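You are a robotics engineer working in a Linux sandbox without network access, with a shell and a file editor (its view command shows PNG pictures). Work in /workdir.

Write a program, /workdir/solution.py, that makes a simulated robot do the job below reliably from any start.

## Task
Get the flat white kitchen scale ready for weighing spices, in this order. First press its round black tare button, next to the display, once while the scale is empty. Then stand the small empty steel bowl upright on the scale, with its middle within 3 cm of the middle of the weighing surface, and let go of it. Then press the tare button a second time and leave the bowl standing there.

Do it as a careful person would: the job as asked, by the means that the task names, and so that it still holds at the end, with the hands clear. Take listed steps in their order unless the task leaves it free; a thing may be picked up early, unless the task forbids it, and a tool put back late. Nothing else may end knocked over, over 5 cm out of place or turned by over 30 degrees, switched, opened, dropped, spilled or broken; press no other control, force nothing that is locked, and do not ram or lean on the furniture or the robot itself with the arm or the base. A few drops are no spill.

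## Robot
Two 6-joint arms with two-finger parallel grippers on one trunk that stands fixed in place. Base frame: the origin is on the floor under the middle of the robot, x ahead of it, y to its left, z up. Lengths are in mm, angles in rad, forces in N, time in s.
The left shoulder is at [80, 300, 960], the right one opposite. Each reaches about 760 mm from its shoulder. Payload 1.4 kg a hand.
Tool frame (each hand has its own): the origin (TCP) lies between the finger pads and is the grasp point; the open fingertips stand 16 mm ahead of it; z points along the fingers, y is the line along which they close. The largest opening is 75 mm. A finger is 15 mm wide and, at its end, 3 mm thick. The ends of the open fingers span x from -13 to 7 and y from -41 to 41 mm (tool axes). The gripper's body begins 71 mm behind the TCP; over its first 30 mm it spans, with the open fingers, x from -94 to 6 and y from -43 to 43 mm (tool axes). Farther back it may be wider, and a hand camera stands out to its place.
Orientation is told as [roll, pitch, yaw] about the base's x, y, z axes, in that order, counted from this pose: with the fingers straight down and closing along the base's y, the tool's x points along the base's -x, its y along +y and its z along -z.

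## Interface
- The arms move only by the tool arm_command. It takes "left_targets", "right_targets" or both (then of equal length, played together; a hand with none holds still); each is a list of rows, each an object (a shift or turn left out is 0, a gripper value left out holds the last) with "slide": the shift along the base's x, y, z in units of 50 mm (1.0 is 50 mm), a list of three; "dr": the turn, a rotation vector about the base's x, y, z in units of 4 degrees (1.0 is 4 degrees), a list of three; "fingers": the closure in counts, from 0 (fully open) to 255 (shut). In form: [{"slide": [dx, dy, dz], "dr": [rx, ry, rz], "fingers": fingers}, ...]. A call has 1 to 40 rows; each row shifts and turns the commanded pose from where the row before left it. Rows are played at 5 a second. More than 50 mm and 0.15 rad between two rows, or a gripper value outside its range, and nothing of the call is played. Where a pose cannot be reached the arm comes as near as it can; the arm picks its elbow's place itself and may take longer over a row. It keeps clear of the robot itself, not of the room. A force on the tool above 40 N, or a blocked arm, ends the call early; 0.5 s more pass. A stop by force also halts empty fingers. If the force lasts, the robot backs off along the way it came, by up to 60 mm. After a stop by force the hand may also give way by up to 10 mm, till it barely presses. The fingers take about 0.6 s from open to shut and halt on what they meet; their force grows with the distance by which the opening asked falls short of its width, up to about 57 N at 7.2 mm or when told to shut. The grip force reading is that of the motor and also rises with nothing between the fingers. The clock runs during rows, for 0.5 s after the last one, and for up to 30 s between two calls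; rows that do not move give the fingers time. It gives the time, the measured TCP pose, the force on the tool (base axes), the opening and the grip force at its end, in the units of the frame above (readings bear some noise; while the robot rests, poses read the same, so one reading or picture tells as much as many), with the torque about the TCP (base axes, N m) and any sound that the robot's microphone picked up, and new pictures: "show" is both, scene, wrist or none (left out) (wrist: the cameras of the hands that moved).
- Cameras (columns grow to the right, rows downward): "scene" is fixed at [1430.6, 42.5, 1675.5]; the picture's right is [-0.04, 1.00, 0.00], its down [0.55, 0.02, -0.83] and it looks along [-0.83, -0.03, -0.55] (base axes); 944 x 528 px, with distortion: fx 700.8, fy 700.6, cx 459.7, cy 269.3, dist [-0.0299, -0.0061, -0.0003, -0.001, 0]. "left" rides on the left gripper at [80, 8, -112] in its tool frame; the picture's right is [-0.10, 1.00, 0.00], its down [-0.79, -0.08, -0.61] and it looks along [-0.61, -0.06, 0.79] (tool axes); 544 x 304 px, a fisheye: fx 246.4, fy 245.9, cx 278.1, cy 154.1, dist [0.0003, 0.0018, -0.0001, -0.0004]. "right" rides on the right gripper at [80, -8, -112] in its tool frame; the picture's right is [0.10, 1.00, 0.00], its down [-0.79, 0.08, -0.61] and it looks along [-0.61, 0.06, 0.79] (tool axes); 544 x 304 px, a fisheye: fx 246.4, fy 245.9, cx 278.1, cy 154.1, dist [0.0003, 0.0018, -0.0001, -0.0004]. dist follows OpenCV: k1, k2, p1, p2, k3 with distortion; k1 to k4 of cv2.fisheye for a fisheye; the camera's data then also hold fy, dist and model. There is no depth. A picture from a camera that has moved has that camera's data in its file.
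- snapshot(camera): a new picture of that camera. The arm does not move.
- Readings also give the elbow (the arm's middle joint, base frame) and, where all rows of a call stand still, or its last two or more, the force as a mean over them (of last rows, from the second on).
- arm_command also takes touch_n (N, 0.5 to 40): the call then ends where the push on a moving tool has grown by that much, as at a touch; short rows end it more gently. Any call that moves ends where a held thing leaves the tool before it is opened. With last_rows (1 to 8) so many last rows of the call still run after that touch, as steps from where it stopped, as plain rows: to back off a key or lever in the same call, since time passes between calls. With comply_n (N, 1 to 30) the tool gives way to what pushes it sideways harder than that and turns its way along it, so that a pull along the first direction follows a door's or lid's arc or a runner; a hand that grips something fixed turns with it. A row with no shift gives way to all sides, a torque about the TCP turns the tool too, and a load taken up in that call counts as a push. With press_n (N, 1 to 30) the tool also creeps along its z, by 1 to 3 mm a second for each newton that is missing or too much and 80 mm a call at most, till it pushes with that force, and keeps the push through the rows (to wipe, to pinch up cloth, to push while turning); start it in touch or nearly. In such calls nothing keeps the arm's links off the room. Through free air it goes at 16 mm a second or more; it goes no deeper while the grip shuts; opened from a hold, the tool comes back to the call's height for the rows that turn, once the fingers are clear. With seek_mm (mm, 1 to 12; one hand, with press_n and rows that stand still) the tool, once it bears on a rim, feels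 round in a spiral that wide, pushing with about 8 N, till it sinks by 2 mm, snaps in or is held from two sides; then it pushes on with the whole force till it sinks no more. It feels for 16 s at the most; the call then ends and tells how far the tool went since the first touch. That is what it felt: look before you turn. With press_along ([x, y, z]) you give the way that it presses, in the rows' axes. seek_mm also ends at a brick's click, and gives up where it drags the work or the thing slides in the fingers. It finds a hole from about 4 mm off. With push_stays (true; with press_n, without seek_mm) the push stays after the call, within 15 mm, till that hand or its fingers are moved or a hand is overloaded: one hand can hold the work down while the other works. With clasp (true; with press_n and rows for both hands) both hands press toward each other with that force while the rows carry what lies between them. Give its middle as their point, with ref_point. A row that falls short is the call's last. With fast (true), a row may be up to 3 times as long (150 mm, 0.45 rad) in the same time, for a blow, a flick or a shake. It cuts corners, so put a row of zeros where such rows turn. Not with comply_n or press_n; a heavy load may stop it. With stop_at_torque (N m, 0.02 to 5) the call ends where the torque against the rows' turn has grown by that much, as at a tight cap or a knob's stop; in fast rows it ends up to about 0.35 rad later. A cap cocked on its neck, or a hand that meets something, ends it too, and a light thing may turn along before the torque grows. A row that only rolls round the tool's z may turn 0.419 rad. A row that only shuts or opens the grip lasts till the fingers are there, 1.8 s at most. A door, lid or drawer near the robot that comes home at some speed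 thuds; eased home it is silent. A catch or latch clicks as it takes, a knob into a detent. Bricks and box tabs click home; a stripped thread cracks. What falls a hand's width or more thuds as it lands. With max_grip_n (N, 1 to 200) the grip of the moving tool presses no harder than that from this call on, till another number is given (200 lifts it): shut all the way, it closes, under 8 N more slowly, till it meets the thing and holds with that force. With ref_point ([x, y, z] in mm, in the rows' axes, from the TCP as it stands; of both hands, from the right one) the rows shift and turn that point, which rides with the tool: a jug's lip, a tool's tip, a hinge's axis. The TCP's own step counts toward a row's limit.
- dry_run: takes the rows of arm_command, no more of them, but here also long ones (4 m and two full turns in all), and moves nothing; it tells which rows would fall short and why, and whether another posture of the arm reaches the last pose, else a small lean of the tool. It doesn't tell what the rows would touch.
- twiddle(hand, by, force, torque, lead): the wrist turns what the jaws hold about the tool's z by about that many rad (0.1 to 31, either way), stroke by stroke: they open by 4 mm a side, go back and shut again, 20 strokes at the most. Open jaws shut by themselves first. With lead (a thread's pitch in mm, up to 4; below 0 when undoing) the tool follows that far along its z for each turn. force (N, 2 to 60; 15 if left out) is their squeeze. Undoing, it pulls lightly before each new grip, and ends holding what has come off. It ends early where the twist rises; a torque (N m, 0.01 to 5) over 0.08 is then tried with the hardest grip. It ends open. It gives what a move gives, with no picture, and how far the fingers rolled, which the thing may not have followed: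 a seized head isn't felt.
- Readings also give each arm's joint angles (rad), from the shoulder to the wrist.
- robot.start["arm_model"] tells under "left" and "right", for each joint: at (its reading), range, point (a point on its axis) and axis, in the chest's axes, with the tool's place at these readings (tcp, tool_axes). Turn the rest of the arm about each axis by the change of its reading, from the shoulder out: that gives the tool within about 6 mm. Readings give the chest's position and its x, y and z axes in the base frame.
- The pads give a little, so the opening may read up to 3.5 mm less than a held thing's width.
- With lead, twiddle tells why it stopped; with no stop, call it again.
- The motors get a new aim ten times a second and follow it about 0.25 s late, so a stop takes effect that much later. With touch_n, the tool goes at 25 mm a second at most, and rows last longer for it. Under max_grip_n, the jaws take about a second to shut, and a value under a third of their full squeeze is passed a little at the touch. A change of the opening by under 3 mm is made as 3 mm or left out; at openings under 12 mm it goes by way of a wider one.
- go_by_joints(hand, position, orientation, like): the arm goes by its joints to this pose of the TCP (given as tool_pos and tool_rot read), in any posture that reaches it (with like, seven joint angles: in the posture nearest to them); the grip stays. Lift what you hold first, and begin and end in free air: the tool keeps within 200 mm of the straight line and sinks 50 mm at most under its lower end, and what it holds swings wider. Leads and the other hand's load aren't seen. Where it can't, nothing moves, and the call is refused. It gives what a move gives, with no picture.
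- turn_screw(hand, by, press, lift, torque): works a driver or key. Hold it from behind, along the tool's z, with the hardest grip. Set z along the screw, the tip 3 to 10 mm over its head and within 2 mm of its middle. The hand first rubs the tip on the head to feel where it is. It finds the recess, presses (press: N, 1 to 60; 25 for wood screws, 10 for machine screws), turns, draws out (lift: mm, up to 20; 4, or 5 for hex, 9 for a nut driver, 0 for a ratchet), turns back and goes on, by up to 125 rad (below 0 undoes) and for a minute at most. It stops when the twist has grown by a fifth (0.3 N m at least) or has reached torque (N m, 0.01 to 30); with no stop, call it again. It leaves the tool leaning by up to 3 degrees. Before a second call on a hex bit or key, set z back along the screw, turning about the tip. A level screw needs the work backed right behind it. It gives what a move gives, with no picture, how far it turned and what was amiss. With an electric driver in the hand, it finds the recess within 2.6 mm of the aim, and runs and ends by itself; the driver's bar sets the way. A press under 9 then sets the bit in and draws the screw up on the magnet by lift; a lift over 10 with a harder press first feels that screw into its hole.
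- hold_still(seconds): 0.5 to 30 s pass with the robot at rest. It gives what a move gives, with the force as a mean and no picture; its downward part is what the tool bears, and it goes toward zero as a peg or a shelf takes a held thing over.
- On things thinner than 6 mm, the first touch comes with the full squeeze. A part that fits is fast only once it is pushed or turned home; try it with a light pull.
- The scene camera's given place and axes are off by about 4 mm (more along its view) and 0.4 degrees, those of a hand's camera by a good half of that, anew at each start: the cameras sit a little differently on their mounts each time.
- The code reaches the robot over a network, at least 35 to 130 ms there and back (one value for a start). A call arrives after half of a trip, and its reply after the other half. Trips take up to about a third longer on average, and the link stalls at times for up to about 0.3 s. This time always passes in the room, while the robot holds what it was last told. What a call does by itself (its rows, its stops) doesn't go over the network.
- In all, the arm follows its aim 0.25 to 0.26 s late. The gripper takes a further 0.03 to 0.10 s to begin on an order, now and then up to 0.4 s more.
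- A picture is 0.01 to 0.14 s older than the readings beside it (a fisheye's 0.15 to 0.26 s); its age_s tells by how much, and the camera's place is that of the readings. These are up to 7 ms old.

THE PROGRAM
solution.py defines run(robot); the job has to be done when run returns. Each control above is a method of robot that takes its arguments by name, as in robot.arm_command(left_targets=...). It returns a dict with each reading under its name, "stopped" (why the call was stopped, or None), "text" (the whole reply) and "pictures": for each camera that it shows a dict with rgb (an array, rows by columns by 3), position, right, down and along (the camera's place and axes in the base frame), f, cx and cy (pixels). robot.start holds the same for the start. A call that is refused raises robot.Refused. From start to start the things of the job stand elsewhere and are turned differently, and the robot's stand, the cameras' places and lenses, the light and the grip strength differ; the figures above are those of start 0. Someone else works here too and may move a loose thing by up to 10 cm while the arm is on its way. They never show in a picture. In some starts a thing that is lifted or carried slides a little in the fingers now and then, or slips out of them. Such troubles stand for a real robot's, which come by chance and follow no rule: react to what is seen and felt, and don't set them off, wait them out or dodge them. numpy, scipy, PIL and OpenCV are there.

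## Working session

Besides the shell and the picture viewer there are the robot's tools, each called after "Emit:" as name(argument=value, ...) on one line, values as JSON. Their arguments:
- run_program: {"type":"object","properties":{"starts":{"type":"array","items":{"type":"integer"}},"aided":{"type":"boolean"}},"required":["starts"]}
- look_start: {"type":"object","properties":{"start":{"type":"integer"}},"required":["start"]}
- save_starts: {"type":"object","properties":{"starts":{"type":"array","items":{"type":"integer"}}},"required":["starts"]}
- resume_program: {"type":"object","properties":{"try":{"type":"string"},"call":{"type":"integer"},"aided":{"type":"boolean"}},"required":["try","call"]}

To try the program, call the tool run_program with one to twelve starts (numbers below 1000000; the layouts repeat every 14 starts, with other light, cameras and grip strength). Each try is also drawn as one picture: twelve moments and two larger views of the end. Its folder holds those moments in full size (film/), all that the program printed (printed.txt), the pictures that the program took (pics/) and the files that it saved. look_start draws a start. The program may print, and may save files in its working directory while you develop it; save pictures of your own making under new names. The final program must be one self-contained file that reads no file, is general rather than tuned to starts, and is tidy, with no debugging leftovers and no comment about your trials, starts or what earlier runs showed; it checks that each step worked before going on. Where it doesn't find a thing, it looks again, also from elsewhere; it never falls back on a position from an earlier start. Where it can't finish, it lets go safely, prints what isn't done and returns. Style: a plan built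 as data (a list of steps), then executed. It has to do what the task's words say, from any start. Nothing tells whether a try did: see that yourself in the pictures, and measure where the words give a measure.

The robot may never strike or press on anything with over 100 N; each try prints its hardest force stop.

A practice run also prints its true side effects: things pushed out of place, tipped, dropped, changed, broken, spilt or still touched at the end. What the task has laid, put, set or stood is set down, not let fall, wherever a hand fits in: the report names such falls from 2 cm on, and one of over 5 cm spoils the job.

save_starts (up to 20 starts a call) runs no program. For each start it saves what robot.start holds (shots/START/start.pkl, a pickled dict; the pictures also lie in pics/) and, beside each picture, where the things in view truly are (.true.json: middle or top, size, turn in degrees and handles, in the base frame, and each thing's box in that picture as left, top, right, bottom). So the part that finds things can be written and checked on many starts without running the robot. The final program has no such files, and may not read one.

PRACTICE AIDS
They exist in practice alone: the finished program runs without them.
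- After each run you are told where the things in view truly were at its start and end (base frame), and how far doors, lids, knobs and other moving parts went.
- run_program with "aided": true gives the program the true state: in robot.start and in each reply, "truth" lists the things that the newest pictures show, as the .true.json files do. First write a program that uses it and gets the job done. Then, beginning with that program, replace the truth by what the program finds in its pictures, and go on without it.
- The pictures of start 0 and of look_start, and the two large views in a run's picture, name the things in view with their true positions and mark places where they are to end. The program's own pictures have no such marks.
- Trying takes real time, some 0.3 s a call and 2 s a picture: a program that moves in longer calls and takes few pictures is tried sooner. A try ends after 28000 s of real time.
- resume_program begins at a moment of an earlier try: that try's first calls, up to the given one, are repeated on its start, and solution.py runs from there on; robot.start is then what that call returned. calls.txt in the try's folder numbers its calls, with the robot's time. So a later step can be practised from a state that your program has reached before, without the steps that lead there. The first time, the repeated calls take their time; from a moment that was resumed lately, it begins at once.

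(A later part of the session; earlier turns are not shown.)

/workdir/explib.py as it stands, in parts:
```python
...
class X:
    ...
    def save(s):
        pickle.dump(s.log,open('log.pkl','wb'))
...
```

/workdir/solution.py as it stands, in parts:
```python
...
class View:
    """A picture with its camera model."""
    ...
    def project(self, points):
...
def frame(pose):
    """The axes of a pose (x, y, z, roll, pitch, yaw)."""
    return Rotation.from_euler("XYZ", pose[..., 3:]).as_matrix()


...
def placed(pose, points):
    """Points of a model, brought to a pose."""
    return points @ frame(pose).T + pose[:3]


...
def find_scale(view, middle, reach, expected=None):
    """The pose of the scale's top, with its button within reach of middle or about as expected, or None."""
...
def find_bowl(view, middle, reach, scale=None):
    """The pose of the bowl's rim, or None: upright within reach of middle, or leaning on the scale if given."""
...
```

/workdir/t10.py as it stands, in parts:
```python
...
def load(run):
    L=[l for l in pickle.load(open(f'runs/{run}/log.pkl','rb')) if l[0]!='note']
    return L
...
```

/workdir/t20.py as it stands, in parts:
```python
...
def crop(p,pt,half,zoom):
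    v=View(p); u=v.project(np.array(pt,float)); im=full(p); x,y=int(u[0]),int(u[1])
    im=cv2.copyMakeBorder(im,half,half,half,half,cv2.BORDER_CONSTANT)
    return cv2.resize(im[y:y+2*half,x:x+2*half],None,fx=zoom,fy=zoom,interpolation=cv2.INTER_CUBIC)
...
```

Emit:
run_program(starts=[100,101,102,103,104,105,106,107,108,109,110,111], aided=false)

```text
start 100: the program ran to its end; ended at 124 s after 68 calls; force stops 0; side effects: none; picture: runs/026_start100/film.png
truly, at the start (base frame, mm): kitchen scale tare button middle [655.0, -126.0, 919.0], slid to -0.0 (shut 0.0, open 2.0); small steel bowl middle [495.0, 159.0, 918.0], turned 126.0 degrees; kitchen scale pan top [600.0, -22.0, 918.0], turned 0.0 degrees; spoon middle [665.0, 200.0, 909.0], turned 86.0 degrees; kitchen scale middle [600.0, -40.0, 909.0], turned 0.0 degrees; small dough ball middle [698.0, 429.0, 914.0]
truly, at the end (base frame, mm): kitchen scale tare button middle [655.0, -126.0, 919.0], slid to -0.0 (shut 0.0, open 2.0); small steel bowl middle [598.0, -24.0, 936.0], turned 107.0 degrees; kitchen scale pan top [600.0, -22.0, 918.0], turned 0.0 degrees
truly, parts that move: kitchen scale tare button slides from 0 (shut) to 2 (open) mm: -0 at the start, -0 to 2 on the way, -0 at the end; dial turns from 0 (shut) to 355 (open) degrees: 0 at the start, 0 to 0 on the way, 0 at the end
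Done: the bowl stands on the tared scale.

start 101: the program ran to its end; ended at 110 s after 63 calls; force stops 0; side effects: none; picture: runs/026_start101/film.png
truly, at the start (base frame, mm): kitchen scale tare button middle [655.0, -76.0, 919.0], slid to -0.0 (shut 0.0, open 2.0); small steel bowl middle [412.0, 208.0, 918.0], turned -94.0 degrees; kitchen scale pan top [600.0, 28.0, 918.0], turned 0.0 degrees; spoon middle [665.0, 250.0, 909.0], turned 86.0 degrees; kitchen scale middle [600.0, 10.0, 909.0], turned 0.0 degrees; small dough ball middle [698.0, 479.0, 914.0]
truly, at the end (base frame, mm): kitchen scale tare button middle [655.0, -76.0, 919.0], slid to -0.0 (shut 0.0, open 2.0); small steel bowl middle [607.0, 24.0, 936.0], turned -117.0 degrees; kitchen scale pan top [600.0, 28.0, 918.0], turned 0.0 degrees
truly, parts that move: kitchen scale tare button slides from 0 (shut) to 2 (open) mm: -0 at the start, -0 to 2 on the way, -0 at the end
Done: the bowl stands on the tared scale.

start 102: the program ran to its end; ended at 172 s after 99 calls; force stops 0; side effects: none; picture: runs/026_start102/film.png
truly, at the start (base frame, mm): kitchen scale tare button middle [655.0, -176.0, 919.0], slid to -0.0 (shut 0.0, open 2.0); small steel bowl middle [567.0, 261.0, 918.0], turned 56.0 degrees; kitchen scale pan top [600.0, -72.0, 918.0], turned 0.0 degrees; kitchen scale middle [600.0, -90.0, 909.0], turned 0.0 degrees; spoon middle [665.0, 150.0, 909.0], turned 86.0 degrees; small dough ball middle [698.0, 379.0, 914.0]
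truly, at the end (base frame, mm): kitchen scale tare button middle [655.0, -176.0, 919.0], slid to -0.0 (shut 0.0, open 2.0); small steel bowl middle [598.0, -81.0, 936.0], turned 15.0 degrees; kitchen scale pan top [600.0, -72.0, 918.0], turned 0.0 degrees
truly, parts that move: kitchen scale tare button slides from 0 (shut) to 2 (open) mm: -0 at the start, -0 to 2 on the way, -0 at the end; dial turns from 0 (shut) to 355 (open) degrees: 0 at the start, 0 to 0 on the way, 0 at the end
Done: the bowl stands on the tared scale.

start 103: the program ran to its end; ended at 122 s after 67 calls; force stops 0; side effects: none; picture: runs/026_start103/film.png
truly, at the start (base frame, mm): kitchen scale tare button middle [655.0, -176.0, 919.0], slid to -0.0 (shut 0.0, open 2.0); small steel bowl middle [507.0, 151.0, 918.0], turned -146.0 degrees; kitchen scale pan top [600.0, -72.0, 918.0], turned 0.0 degrees; kitchen scale middle [600.0, -90.0, 909.0], turned 0.0 degrees; spoon middle [665.0, 150.0, 909.0], turned 86.0 degrees; small dough ball middle [698.0, 379.0, 914.0]
truly, at the end (base frame, mm): kitchen scale tare button middle [655.0, -176.0, 919.0], slid to -0.0 (shut 0.0, open 2.0); small steel bowl middle [590.0, -73.0, 936.0], turned -169.0 degrees; kitchen scale pan top [600.0, -72.0, 918.0], turned 0.0 degrees
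truly, parts that move: kitchen scale tare button slides from 0 (shut) to 2 (open) mm: -0 at the start, -0 to 2 on the way, -0 at the end; dial turns from 0 (shut) to 355 (open) degrees: 0 at the start, 0 to 0 on the way, 0 at the end
Done: the bowl stands on the tared scale.

start 104: the program ran to its end; ended at 124 s after 72 calls; force stops 0; side effects: none; picture: runs/026_start104/film.png
truly, at the start (base frame, mm): kitchen scale tare button middle [655.0, -126.0, 919.0], slid to -0.0 (shut 0.0, open 2.0); small steel bowl middle [530.0, 319.0, 918.0], turned 85.0 degrees; kitchen scale pan top [600.0, -22.0, 918.0], turned 0.0 degrees; spoon middle [665.0, 200.0, 909.0], turned 86.0 degrees; kitchen scale middle [600.0, -40.0, 909.0], turned 0.0 degrees; small dough ball middle [698.0, 429.0, 914.0]; pastry brush middle [755.0, 220.0, 906.0], turned 94.0 degrees
truly, at the end (base frame, mm): kitchen scale tare button middle [655.0, -126.0, 919.0], slid to -0.0 (shut 0.0, open 2.0); small steel bowl middle [596.0, -23.0, 936.0], turned 49.0 degrees; kitchen scale pan top [600.0, -22.0, 918.0], turned 0.0 degrees
truly, parts that move: kitchen scale tare button slides from 0 (shut) to 2 (open) mm: -0 at the start, -0 to 2 on the way, -0 at the end; dial turns from 0 (shut) to 355 (open) degrees: 0 at the start, 0 to 0 on the way, 0 at the end
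Done: the bowl stands on the tared scale.

start 105: the program ran to its end; ended at 117 s after 68 calls; force stops 0; side effects: none; picture: runs/026_start105/film.png
truly, at the start (base frame, mm): kitchen scale tare button middle [655.0, -176.0, 919.0], slid to -0.0 (shut 0.0, open 2.0); small steel bowl middle [534.0, 253.0, 918.0], turned -1.0 degrees; kitchen scale pan top [600.0, -72.0, 918.0], turned 0.0 degrees; kitchen scale middle [600.0, -90.0, 909.0], turned 0.0 degrees; spoon middle [665.0, 150.0, 909.0], turned 86.0 degrees; small dough ball middle [698.0, 379.0, 914.0]
truly, at the end (base frame, mm): kitchen scale tare button middle [655.0, -176.0, 919.0], slid to -0.0 (shut 0.0, open 2.0); small steel bowl middle [597.0, -74.0, 936.0], turned -52.0 degrees; kitchen scale pan top [600.0, -72.0, 918.0], turned 0.0 degrees
truly, parts that move: kitchen scale tare button slides from 0 (shut) to 2 (open) mm: -0 at the start, -0 to 2 on the way, -0 at the end; dial turns from 0 (shut) to 355 (open) degrees: 0 at the start, 0 to 0 on the way, 0 at the end
Done: the bowl stands on the tared scale.

start 106: the program ran to its end; ended at 105 s after 58 calls; force stops 0; side effects: none; picture: runs/026_start106/film.png
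truly, at the start (base frame, mm): kitchen scale tare button middle [605.0, -176.0, 919.0], slid to -0.0 (shut 0.0, open 2.0); small steel bowl middle [414.0, 81.0, 918.0], turned -16.0 degrees; kitchen scale pan top [550.0, -72.0, 918.0], turned 0.0 degrees; spoon middle [615.0, 150.0, 909.0], turned 86.0 degrees; small dough ball middle [648.0, 379.0, 914.0]; pastry brush middle [705.0, 170.0, 906.0], turned 94.0 degrees
truly, at the end (base frame, mm): kitchen scale tare button middle [605.0, -176.0, 919.0], slid to -0.0 (shut 0.0, open 2.0); small steel bowl middle [552.0, -72.0, 936.0], turned -35.0 degrees; kitchen scale pan top [550.0, -72.0, 918.0], turned 0.0 degrees
truly, parts that move: kitchen scale tare button slides from 0 (shut) to 2 (open) mm: -0 at the start, -0 to 2 on the way, -0 at the end
Done: the bowl stands on the tared scale.

start 107: the program ran to its end; ended at 117 s after 67 calls; force stops 0; side effects: none; picture: runs/026_start107/film.png
truly, at the start (base frame, mm): kitchen scale tare button middle [655.0, -126.0, 919.0], slid to -0.0 (shut 0.0, open 2.0); small steel bowl middle [547.0, 211.0, 918.0], turned 34.0 degrees; kitchen scale pan top [600.0, -22.0, 918.0], turned 0.0 degrees; spoon middle [665.0, 200.0, 909.0], turned 86.0 degrees; kitchen scale middle [600.0, -40.0, 909.0], turned 0.0 degrees; small dough ball middle [698.0, 429.0, 914.0]
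truly, at the end (base frame, mm): kitchen scale tare button middle [655.0, -126.0, 919.0], slid to -0.0 (shut 0.0, open 2.0); small steel bowl middle [604.0, -31.0, 936.0], turned -1.0 degrees; kitchen scale pan top [600.0, -22.0, 918.0], turned 0.0 degrees
truly, parts that move: kitchen scale tare button slides from 0 (shut) to 2 (open) mm: -0 at the start, -0 to 2 on the way, -0 at the end; dial turns from 0 (shut) to 355 (open) degrees: 0 at the start, 0 to 0 on the way, 0 at the end
Done: the bowl stands on the tared scale.

start 108: the program ran to its end; ended at 110 s after 62 calls; force stops 0; side effects: none; picture: runs/026_start108/film.png
truly, at the start (base frame, mm): kitchen scale tare button middle [655.0, -176.0, 919.0], slid to -0.0 (shut 0.0, open 2.0); small steel bowl middle [437.0, 34.0, 918.0], turned -46.0 degrees; kitchen scale pan top [600.0, -72.0, 918.0], turned 0.0 degrees; kitchen scale middle [600.0, -90.0, 909.0], turned 0.0 degrees; spoon middle [665.0, 150.0, 909.0], turned 86.0 degrees; small dough ball middle [698.0, 379.0, 914.0]
truly, at the end (base frame, mm): kitchen scale tare button middle [655.0, -176.0, 919.0], slid to -0.0 (shut 0.0, open 2.0); small steel bowl middle [601.0, -66.0, 936.0], turned -64.0 degrees; kitchen scale pan top [600.0, -72.0, 918.0], turned 0.0 degrees
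truly, parts that move: kitchen scale tare button slides from 0 (shut) to 2 (open) mm: -0 at the start, -0 to 2 on the way, -0 at the end
Done: the bowl stands on the tared scale.

start 109: the program ran to its end; ended at 118 s after 67 calls; force stops 0; side effects: none; picture: runs/026_start109/film.png
truly, at the start (base frame, mm): kitchen scale tare button middle [655.0, -126.0, 919.0], slid to -0.0 (shut 0.0, open 2.0); small steel bowl middle [393.0, 195.0, 918.0], turned 33.0 degrees; kitchen scale pan top [600.0, -22.0, 918.0], turned 0.0 degrees; spoon middle [665.0, 200.0, 909.0], turned 86.0 degrees; kitchen scale middle [600.0, -40.0, 909.0], turned 0.0 degrees; small dough ball middle [698.0, 429.0, 914.0]
truly, at the end (base frame, mm): kitchen scale tare button middle [655.0, -126.0, 919.0], slid to -0.0 (shut 0.0, open 2.0); small steel bowl middle [596.0, -29.0, 936.0], turned 13.0 degrees; kitchen scale pan top [600.0, -22.0, 918.0], turned 0.0 degrees
truly, parts that move: kitchen scale tare button slides from 0 (shut) to 2 (open) mm: -0 at the start, -0 to 2 on the way, -0 at the end
Done: the bowl stands on the tared scale.

start 110: the program ran to its end; ended at 119 s after 69 calls; force stops 0; side effects: none; picture: runs/026_start110/film.png
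truly, at the start (base frame, mm): kitchen scale tare button middle [655.0, -76.0, 919.0], slid to -0.0 (shut 0.0, open 2.0); small steel bowl middle [524.0, 255.0, 918.0], turned 56.0 degrees; kitchen scale pan top [600.0, 28.0, 918.0], turned 0.0 degrees; spoon middle [665.0, 250.0, 909.0], turned 86.0 degrees; kitchen scale middle [600.0, 10.0, 909.0], turned 0.0 degrees; small dough ball middle [698.0, 479.0, 914.0]
truly, at the end (base frame, mm): kitchen scale tare button middle [655.0, -76.0, 919.0], slid to -0.0 (shut 0.0, open 2.0); small steel bowl middle [593.0, 25.0, 936.0], turned 31.0 degrees; kitchen scale pan top [600.0, 28.0, 918.0], turned 0.0 degrees
truly, parts that move: kitchen scale tare button slides from 0 (shut) to 2 (open) mm: -0 at the start, -0 to 1.5 on the way, -0 at the end; dial turns from 0 (shut) to 355 (open) degrees: 0 at the start, 0 to 0 on the way, 0 at the end
Done: the bowl stands on the tared scale.

start 111: the program ran to its end; ended at 113 s after 62 calls; force stops 0; side effects: none; picture: runs/026_start111/film.png
truly, at the start (base frame, mm): kitchen scale tare button middle [655.0, -126.0, 919.0], slid to -0.0 (shut 0.0, open 2.0); small steel bowl middle [479.0, 289.0, 918.0], turned 80.0 degrees; kitchen scale pan top [600.0, -22.0, 918.0], turned 0.0 degrees; spoon middle [665.0, 200.0, 909.0], turned 86.0 degrees; kitchen scale middle [600.0, -40.0, 909.0], turned 0.0 degrees; small dough ball middle [698.0, 429.0, 914.0]
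truly, at the end (base frame, mm): kitchen scale tare button middle [655.0, -126.0, 919.0], slid to -0.0 (shut 0.0, open 2.0); small steel bowl middle [605.0, -20.0, 936.0], turned 40.0 degrees; kitchen scale pan top [600.0, -22.0, 918.0], turned 0.0 degrees
truly, parts that move: kitchen scale tare button slides from 0 (shut) to 2 (open) mm: -0 at the start, -0 to 2 on the way, -0 at the end; dial turns from 0 (shut) to 355 (open) degrees: 0 at the start, 0 to 0 on the way, 0 at the end
Done: the bowl stands on the tared scale.
```

```bash
cd /workdir && ls runs/026_start102 runs/026_start102/film; ls runs/026_start102/pics | head -80 | tr '\n' ' '; echo; cut -c1-200 runs/026_start102/calls.txt | head -110
```

```text
runs/026_start102:
calls.txt
film
film.png
pics
printed.txt
solution.py

runs/026_start102/film:
00_0s.png
01_13s.png
02_24s.png
03_37s.png
04_57s.png
05_77s.png
06_89s.png
07_105s.png
08_126s.png
09_147s.png
10_159s.png
11_172s.png
000_left.json 000_left.png 000_right.json 000_right.png 000_scene.json 000_scene.png 007_scene.json 007_scene.png 010_right.json 010_right.png 011_right.json 011_right.png 013_right.json 013_right.png 016_right.json 016_right.png 021_right.json 021_right.png 025_scene.json 025_scene.png 028_left.json 028_left.png 030_left.json 030_left.png 033_left.json 033_left.png 035_left.json 035_left.png 037_left.json 037_left.png 040_left.json 040_left.png 042_left.json 042_left.png 046_left.json 046_left.png 048_left.json 048_left.png 051_left.json 051_left.png 053_left.json 053_left.png 056_left.json 056_left.png 071_scene.json 071_scene.png 073_right.json 073_right.png 076_right.json 076_right.png 079_right.json 079_right.png 081_right.json 081_right.png 083_right.json 083_right.png 087_right.json 087_right.png 089_right.json 089_right.png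 105_scene.json 105_scene.png 107_right.json 107_right.png 108_right.json 108_right.png 111_right.json 111_right.png 113_right.json 113_right.png 114_scene.json 114_scene.png 118_right.json 118_right.png 122_scene.json 122_scene.png 
1 2.6 s arm_command
2 6.4 s arm_command
3 9.0 s arm_command
4 12.8 s arm_command
5 13.1 s snapshot
6 18.4 s arm_command
7 18.5 s snapshot
8 18.6 s snapshot
9 21.6 s arm_command
10 21.6 s snapshot
11 24.0 s arm_command
12 24.1 s snapshot
13 26.1 s arm_command
14 27.6 s arm_command
15 29.2 s arm_command
16 29.3 s snapshot
17 31.5 s arm_command
18 36.7 s arm_command
19 36.8 s snapshot
20 42.5 s arm_command
21 42.6 s snapshot
22 46.8 s arm_command
23 46.9 s snapshot
24 49.7 s arm_command
25 49.8 s snapshot
26 52.1 s arm_command
27 52.2 s snapshot
28 54.5 s arm_command
29 54.6 s snapshot
30 56.9 s arm_command
31 57.0 s snapshot
32 59.1 s arm_command
33 59.2 s snapshot
34 60.6 s arm_command
35 63.5 s arm_command
36 63.5 s snapshot
37 66.7 s arm_command
38 66.8 s snapshot
39 70.0 s arm_command
40 70.1 s snapshot
41 73.4 s arm_command
42 73.5 s snapshot
43 76.8 s arm_command
44 76.8 s snapshot
45 78.7 s arm_command
46 80.1 s arm_command
47 81.5 s arm_command
48 82.9 s arm_command
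49 84.2 s arm_command
50 85.7 s arm_command
51 86.8 s arm_command
52 88.8 s arm_command
53 91.2 s arm_command
54 93.6 s arm_command
55 99.6 s arm_command
56 99.7 s snapshot
57 104.9 s arm_command
58 105.0 s snapshot
59 109.2 s arm_command
60 109.3 s snapshot
61 112.2 s arm_command
62 112.3 s snapshot
63 114.6 s arm_command
64 114.7 s snapshot
65 117.0 s arm_command
66 117.3 s snapshot
67 119.0 s arm_command
68 121.4 s arm_command
69 121.5 s snapshot
70 124.6 s arm_command
71 124.7 s snapshot
72 126.4 s arm_command
73 127.8 s arm_command
74 129.2 s arm_command
75 130.6 s arm_command
76 132.0 s arm_command
77 133.4 s arm_command
78 134.9 s arm_command
79 136.3 s arm_command
80 137.5 s arm_command
81 139.5 s arm_command
82 141.9 s arm_command
83 147.1 s arm_command
84 147.2 s snapshot
85 152.4 s arm_command
86 152.6 s snapshot
87 152.7 s snapshot
88 155.7 s arm_command
89 155.8 s snapshot
90 158.2 s arm_command
91 158.2 s snapshot
92 158.5 s snapshot
93 160.6 s arm_command
94 162.2 s arm_command
95 163.8 s arm_command
96 163.9 s snapshot
97 166.5 s arm_command
98 171.7 s arm_command
99 171.8 s snapshot
```

View /workdir/runs/026_start102/film.png

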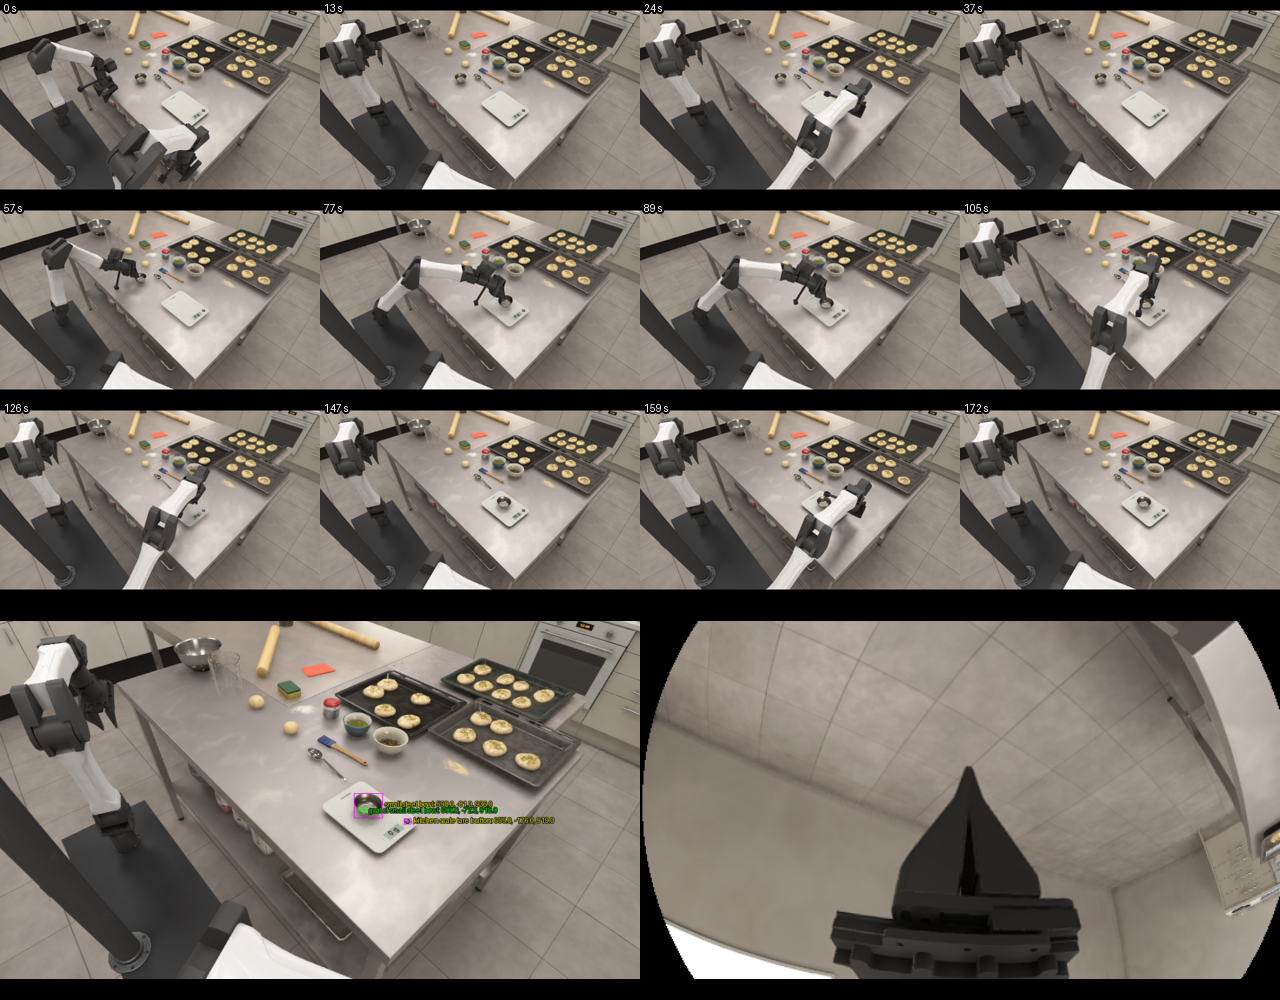

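```bash
cd /workdir && python3 - <<'E'
from PIL import Image, ImageDraw
d='runs/026_start102/pics/'
names=['042_left','046_left','048_left','051_left','053_left','056_left','073_right','076_right','083_right','087_right','089_right','118_right']
W,H=544,304
im=Image.new('RGB',(W*3,H*5))
for i,n in enumerate(names):
    p=Image.open(d+n+'.png').convert('RGB'); ImageDraw.Draw(p).text((4,4),n,fill=(255,255,0))
    im.paste(p,((i%3)*W,(i//3)*H))
for i,n in enumerate(['025_scene','071_scene','105_scene']):
    p=Image.open(d+n+'.png').convert('RGB').crop((300,180,640,370)).resize((W,H),Image.LANCZOS); ImageDraw.Draw(p).text((4,4),n,fill=(255,255,0))
    im.paste(p,(i*W,4*H))
im.save('/tmp/m102.png')
E
```

```text
(no output)
```

View /tmp/m102.png

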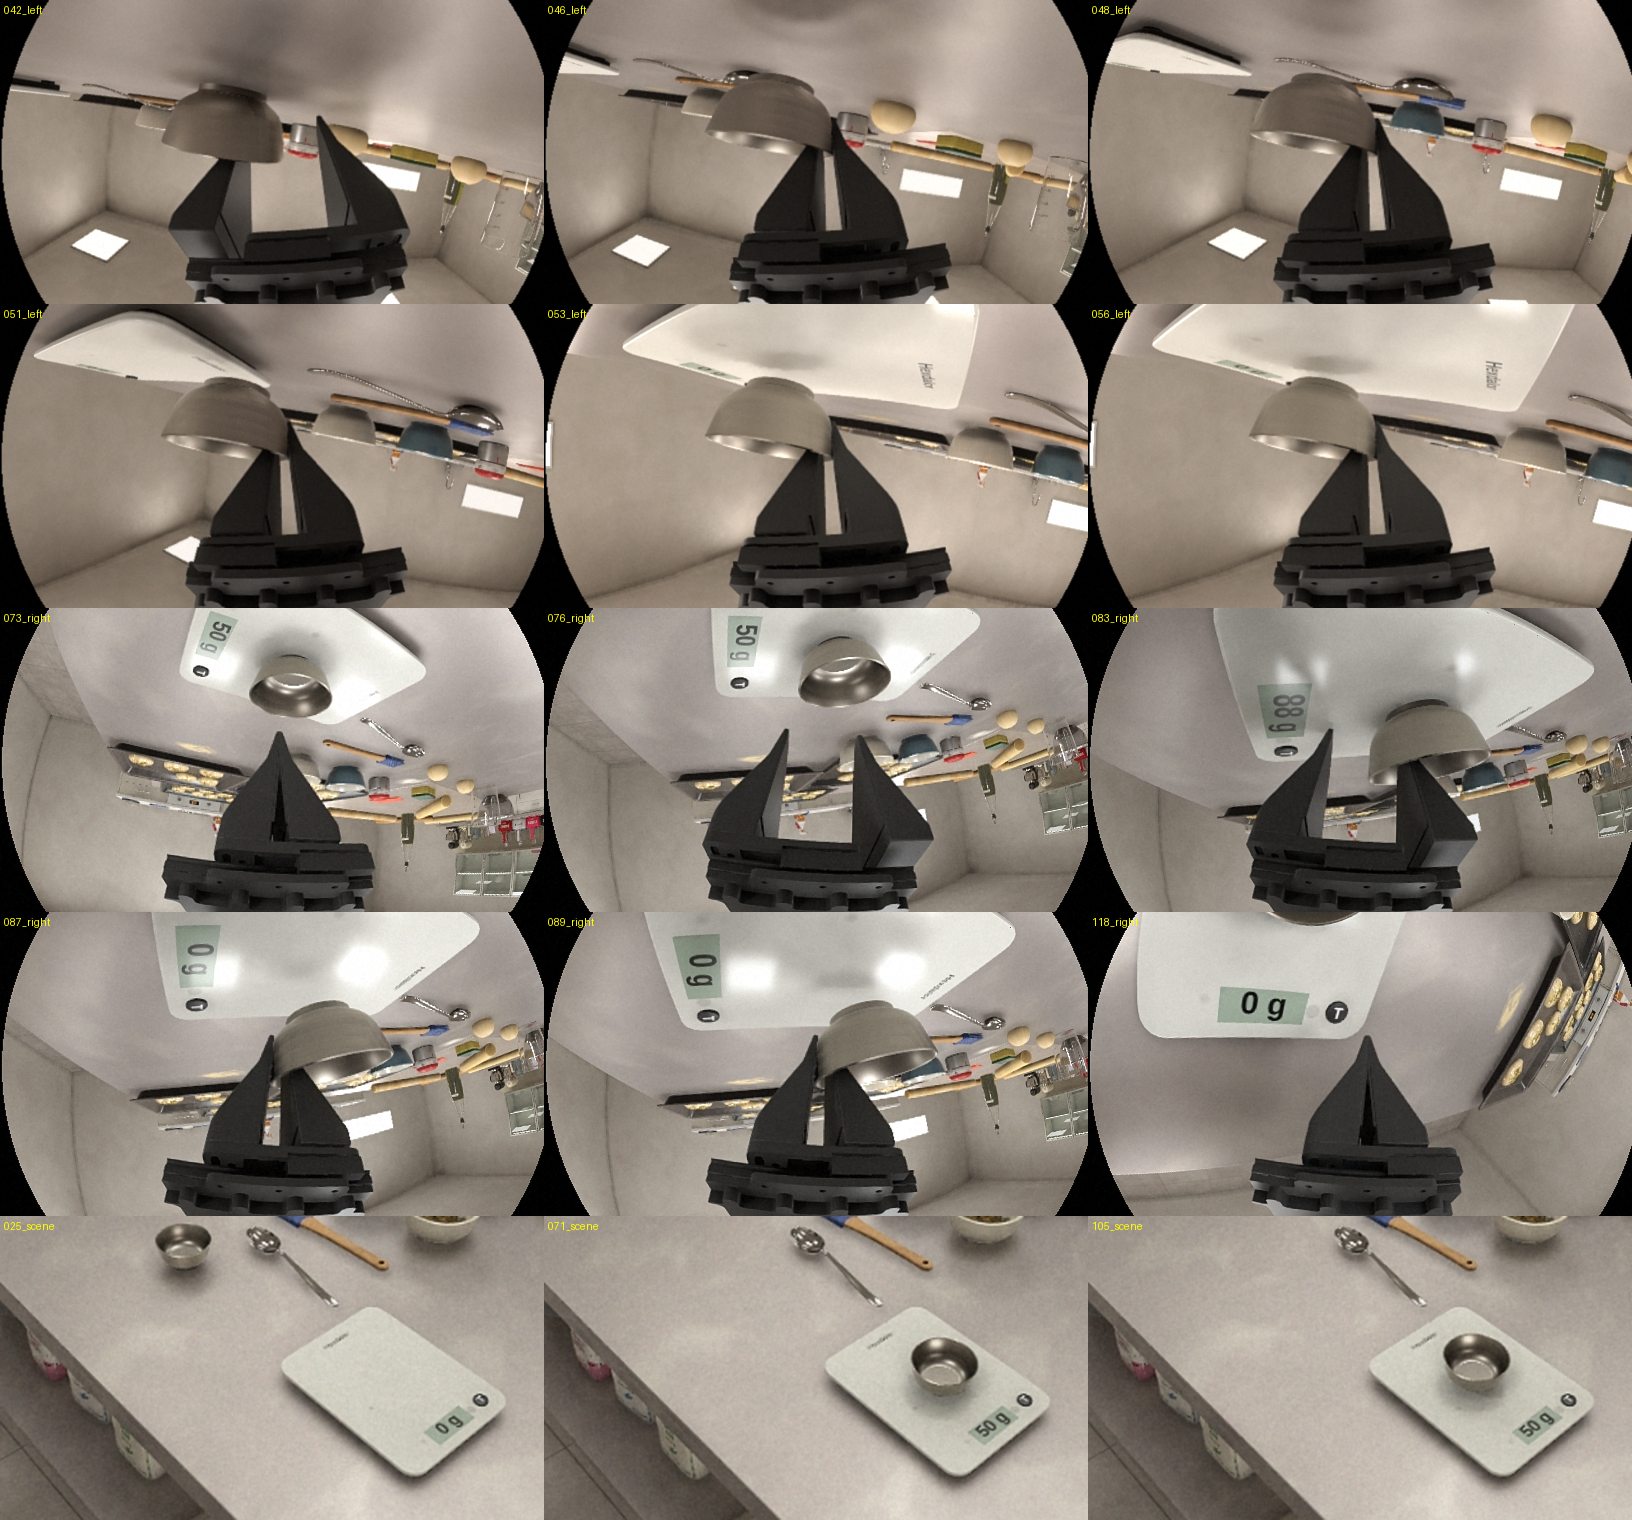

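```bash
cd /workdir && cat runs/026_start102/pics/053_left.json | head -c 900; echo; cat > t30.py <<'E'
import json,sys,numpy as np
from PIL import Image
import solution as S
def V(p):
    j=json.load(open(p+'.json')); j['rgb']=np.array(Image.open(p+'.png').convert('RGB')); 
    if 'f' not in j: j['f']=j['fx']
    return S.View(j)
d='runs/026_start102/pics/'
np.set_printoptions(precision=2,suppress=True)
sc=S.find_scale(V(d+'007_scene'),S.WORKTOP_MIDDLE,550); print('scene scale',sc)
known=np.array([sc[0],sc[1],918,0,0,sc[5]])
for n in ['051_left','053_left','056_left']:
    v=V(d+n); s=S.find_scale(v,S.placed(known,S.BUTTON_AT),130,known); print(n,v.position,s, None if s is None else S.placed(s,S.RIM_ON_PAN))
for n in ['071_scene','105_scene','122_scene']:
    v=V(d+n); s=S.find_scale(v,S.placed(known,S.BUTTON_AT),150); b=S.find_bowl(v,S.placed(s,S.RIM_ON_PAN),60); print(n,s,b,(b[:3]-S.placed(s,S.RIM_ON_PAN))@S.frame(s))
E
python3 t30.py
```

```text
{"position": [482.8, 15.6, 953.4], "right": [0.4446, 0.88, -0.1673], "down": [0.0572, 0.1585, 0.9857], "along": [0.8939, -0.4477, 0.0202], "f": 246.4, "cx": 278.1, "cy": 154.1, "fy": 245.9, "dist": [0.0003, 0.0018, -0.0001, -0.0004], "model": "fisheye", "age_s": 0.227}
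scene scale [596.91 -94.83 920.57   0.    -0.    -0.01]
051_left [463.1 113.2 949.9] [604.28 -82.11 893.11   0.02   0.06   0.01] [606.27 -64.7  930.34]
053_left [482.8  15.6 953.4] [ 607.37 -102.63  898.1     0.06    0.04    0.06] [607.65 -86.91 936.12]
056_left [499.1   3.7 949.9] [603.   -80.02 912.3    0.12   0.04   0.06] [603.45 -66.59 951.19]
071_scene [596.76 -95.07 920.82   0.    -0.    -0.01] [601.6  -98.69 957.84   0.     0.     0.  ] [  5.03 -21.53   0.01]
105_scene [596.61 -95.07 920.94   0.    -0.    -0.  ] [596.38 -85.29 957.95   0.     0.     0.  ] [-0.11 -8.14 -0.01]
122_scene [596.67 -94.96 920.86   0.    -0.    -0.  ] [596.62 -85.29 957.85   0.     0.     0.  ] [ 0.07 -8.27 -0.02]
```

```bash
cd /workdir && cat > chk.py <<'E'
"""montage: the display in every scene picture of each run, rectified"""
import json,sys,glob,re,numpy as np,cv2
from PIL import Image, ImageDraw
import solution as S
def V(p):
    j=json.load(open(p+'.json')); rgb=np.array(Image.open(p+'.png').convert('RGB')); j['rgb']=rgb
    if 'f' not in j: j['f']=j['fx']
    return S.View(j),rgb
runs=sorted(glob.glob('runs/%s_start*'%sys.argv[1]))
rows=[]
for r in runs:
    ps=sorted(p[:-4] for p in glob.glob(r+'/pics/*_scene.png'))
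    sc=S.find_scale(V(ps[1])[0],S.WORKTOP_MIDDLE,550)
    x,y=np.meshgrid(np.arange(-95,95,1.3),np.arange(95,-120,-1.3))
    tiles=[]
    for p in ps[1:]:
        v,rgb=V(p); uv=v.project(S.placed(sc,np.stack([x,y,0*x],-1))).astype(np.float32)
        t=Image.fromarray(cv2.remap(rgb,uv[...,0],uv[...,1],cv2.INTER_CUBIC)); ImageDraw.Draw(t).text((2,2),r.split('start')[1]+' '+p.split('/')[-1][:3],fill=(255,0,0)); tiles.append(t)
    rows.append(tiles)
w,h=rows[0][0].size; n=max(map(len,rows))
im=Image.new('RGB',(w*n*2+10,h*((len(rows)+1)//2)))
for i,ts in enumerate(rows):
    for k,t in enumerate(ts): im.paste(t,((i%2)*(w*n+10)+k*w,(i//2)*h))
im.save('/tmp/chk.png'); print(im.size)
E
python3 chk.py 026
```

```text
(1774, 996)
```

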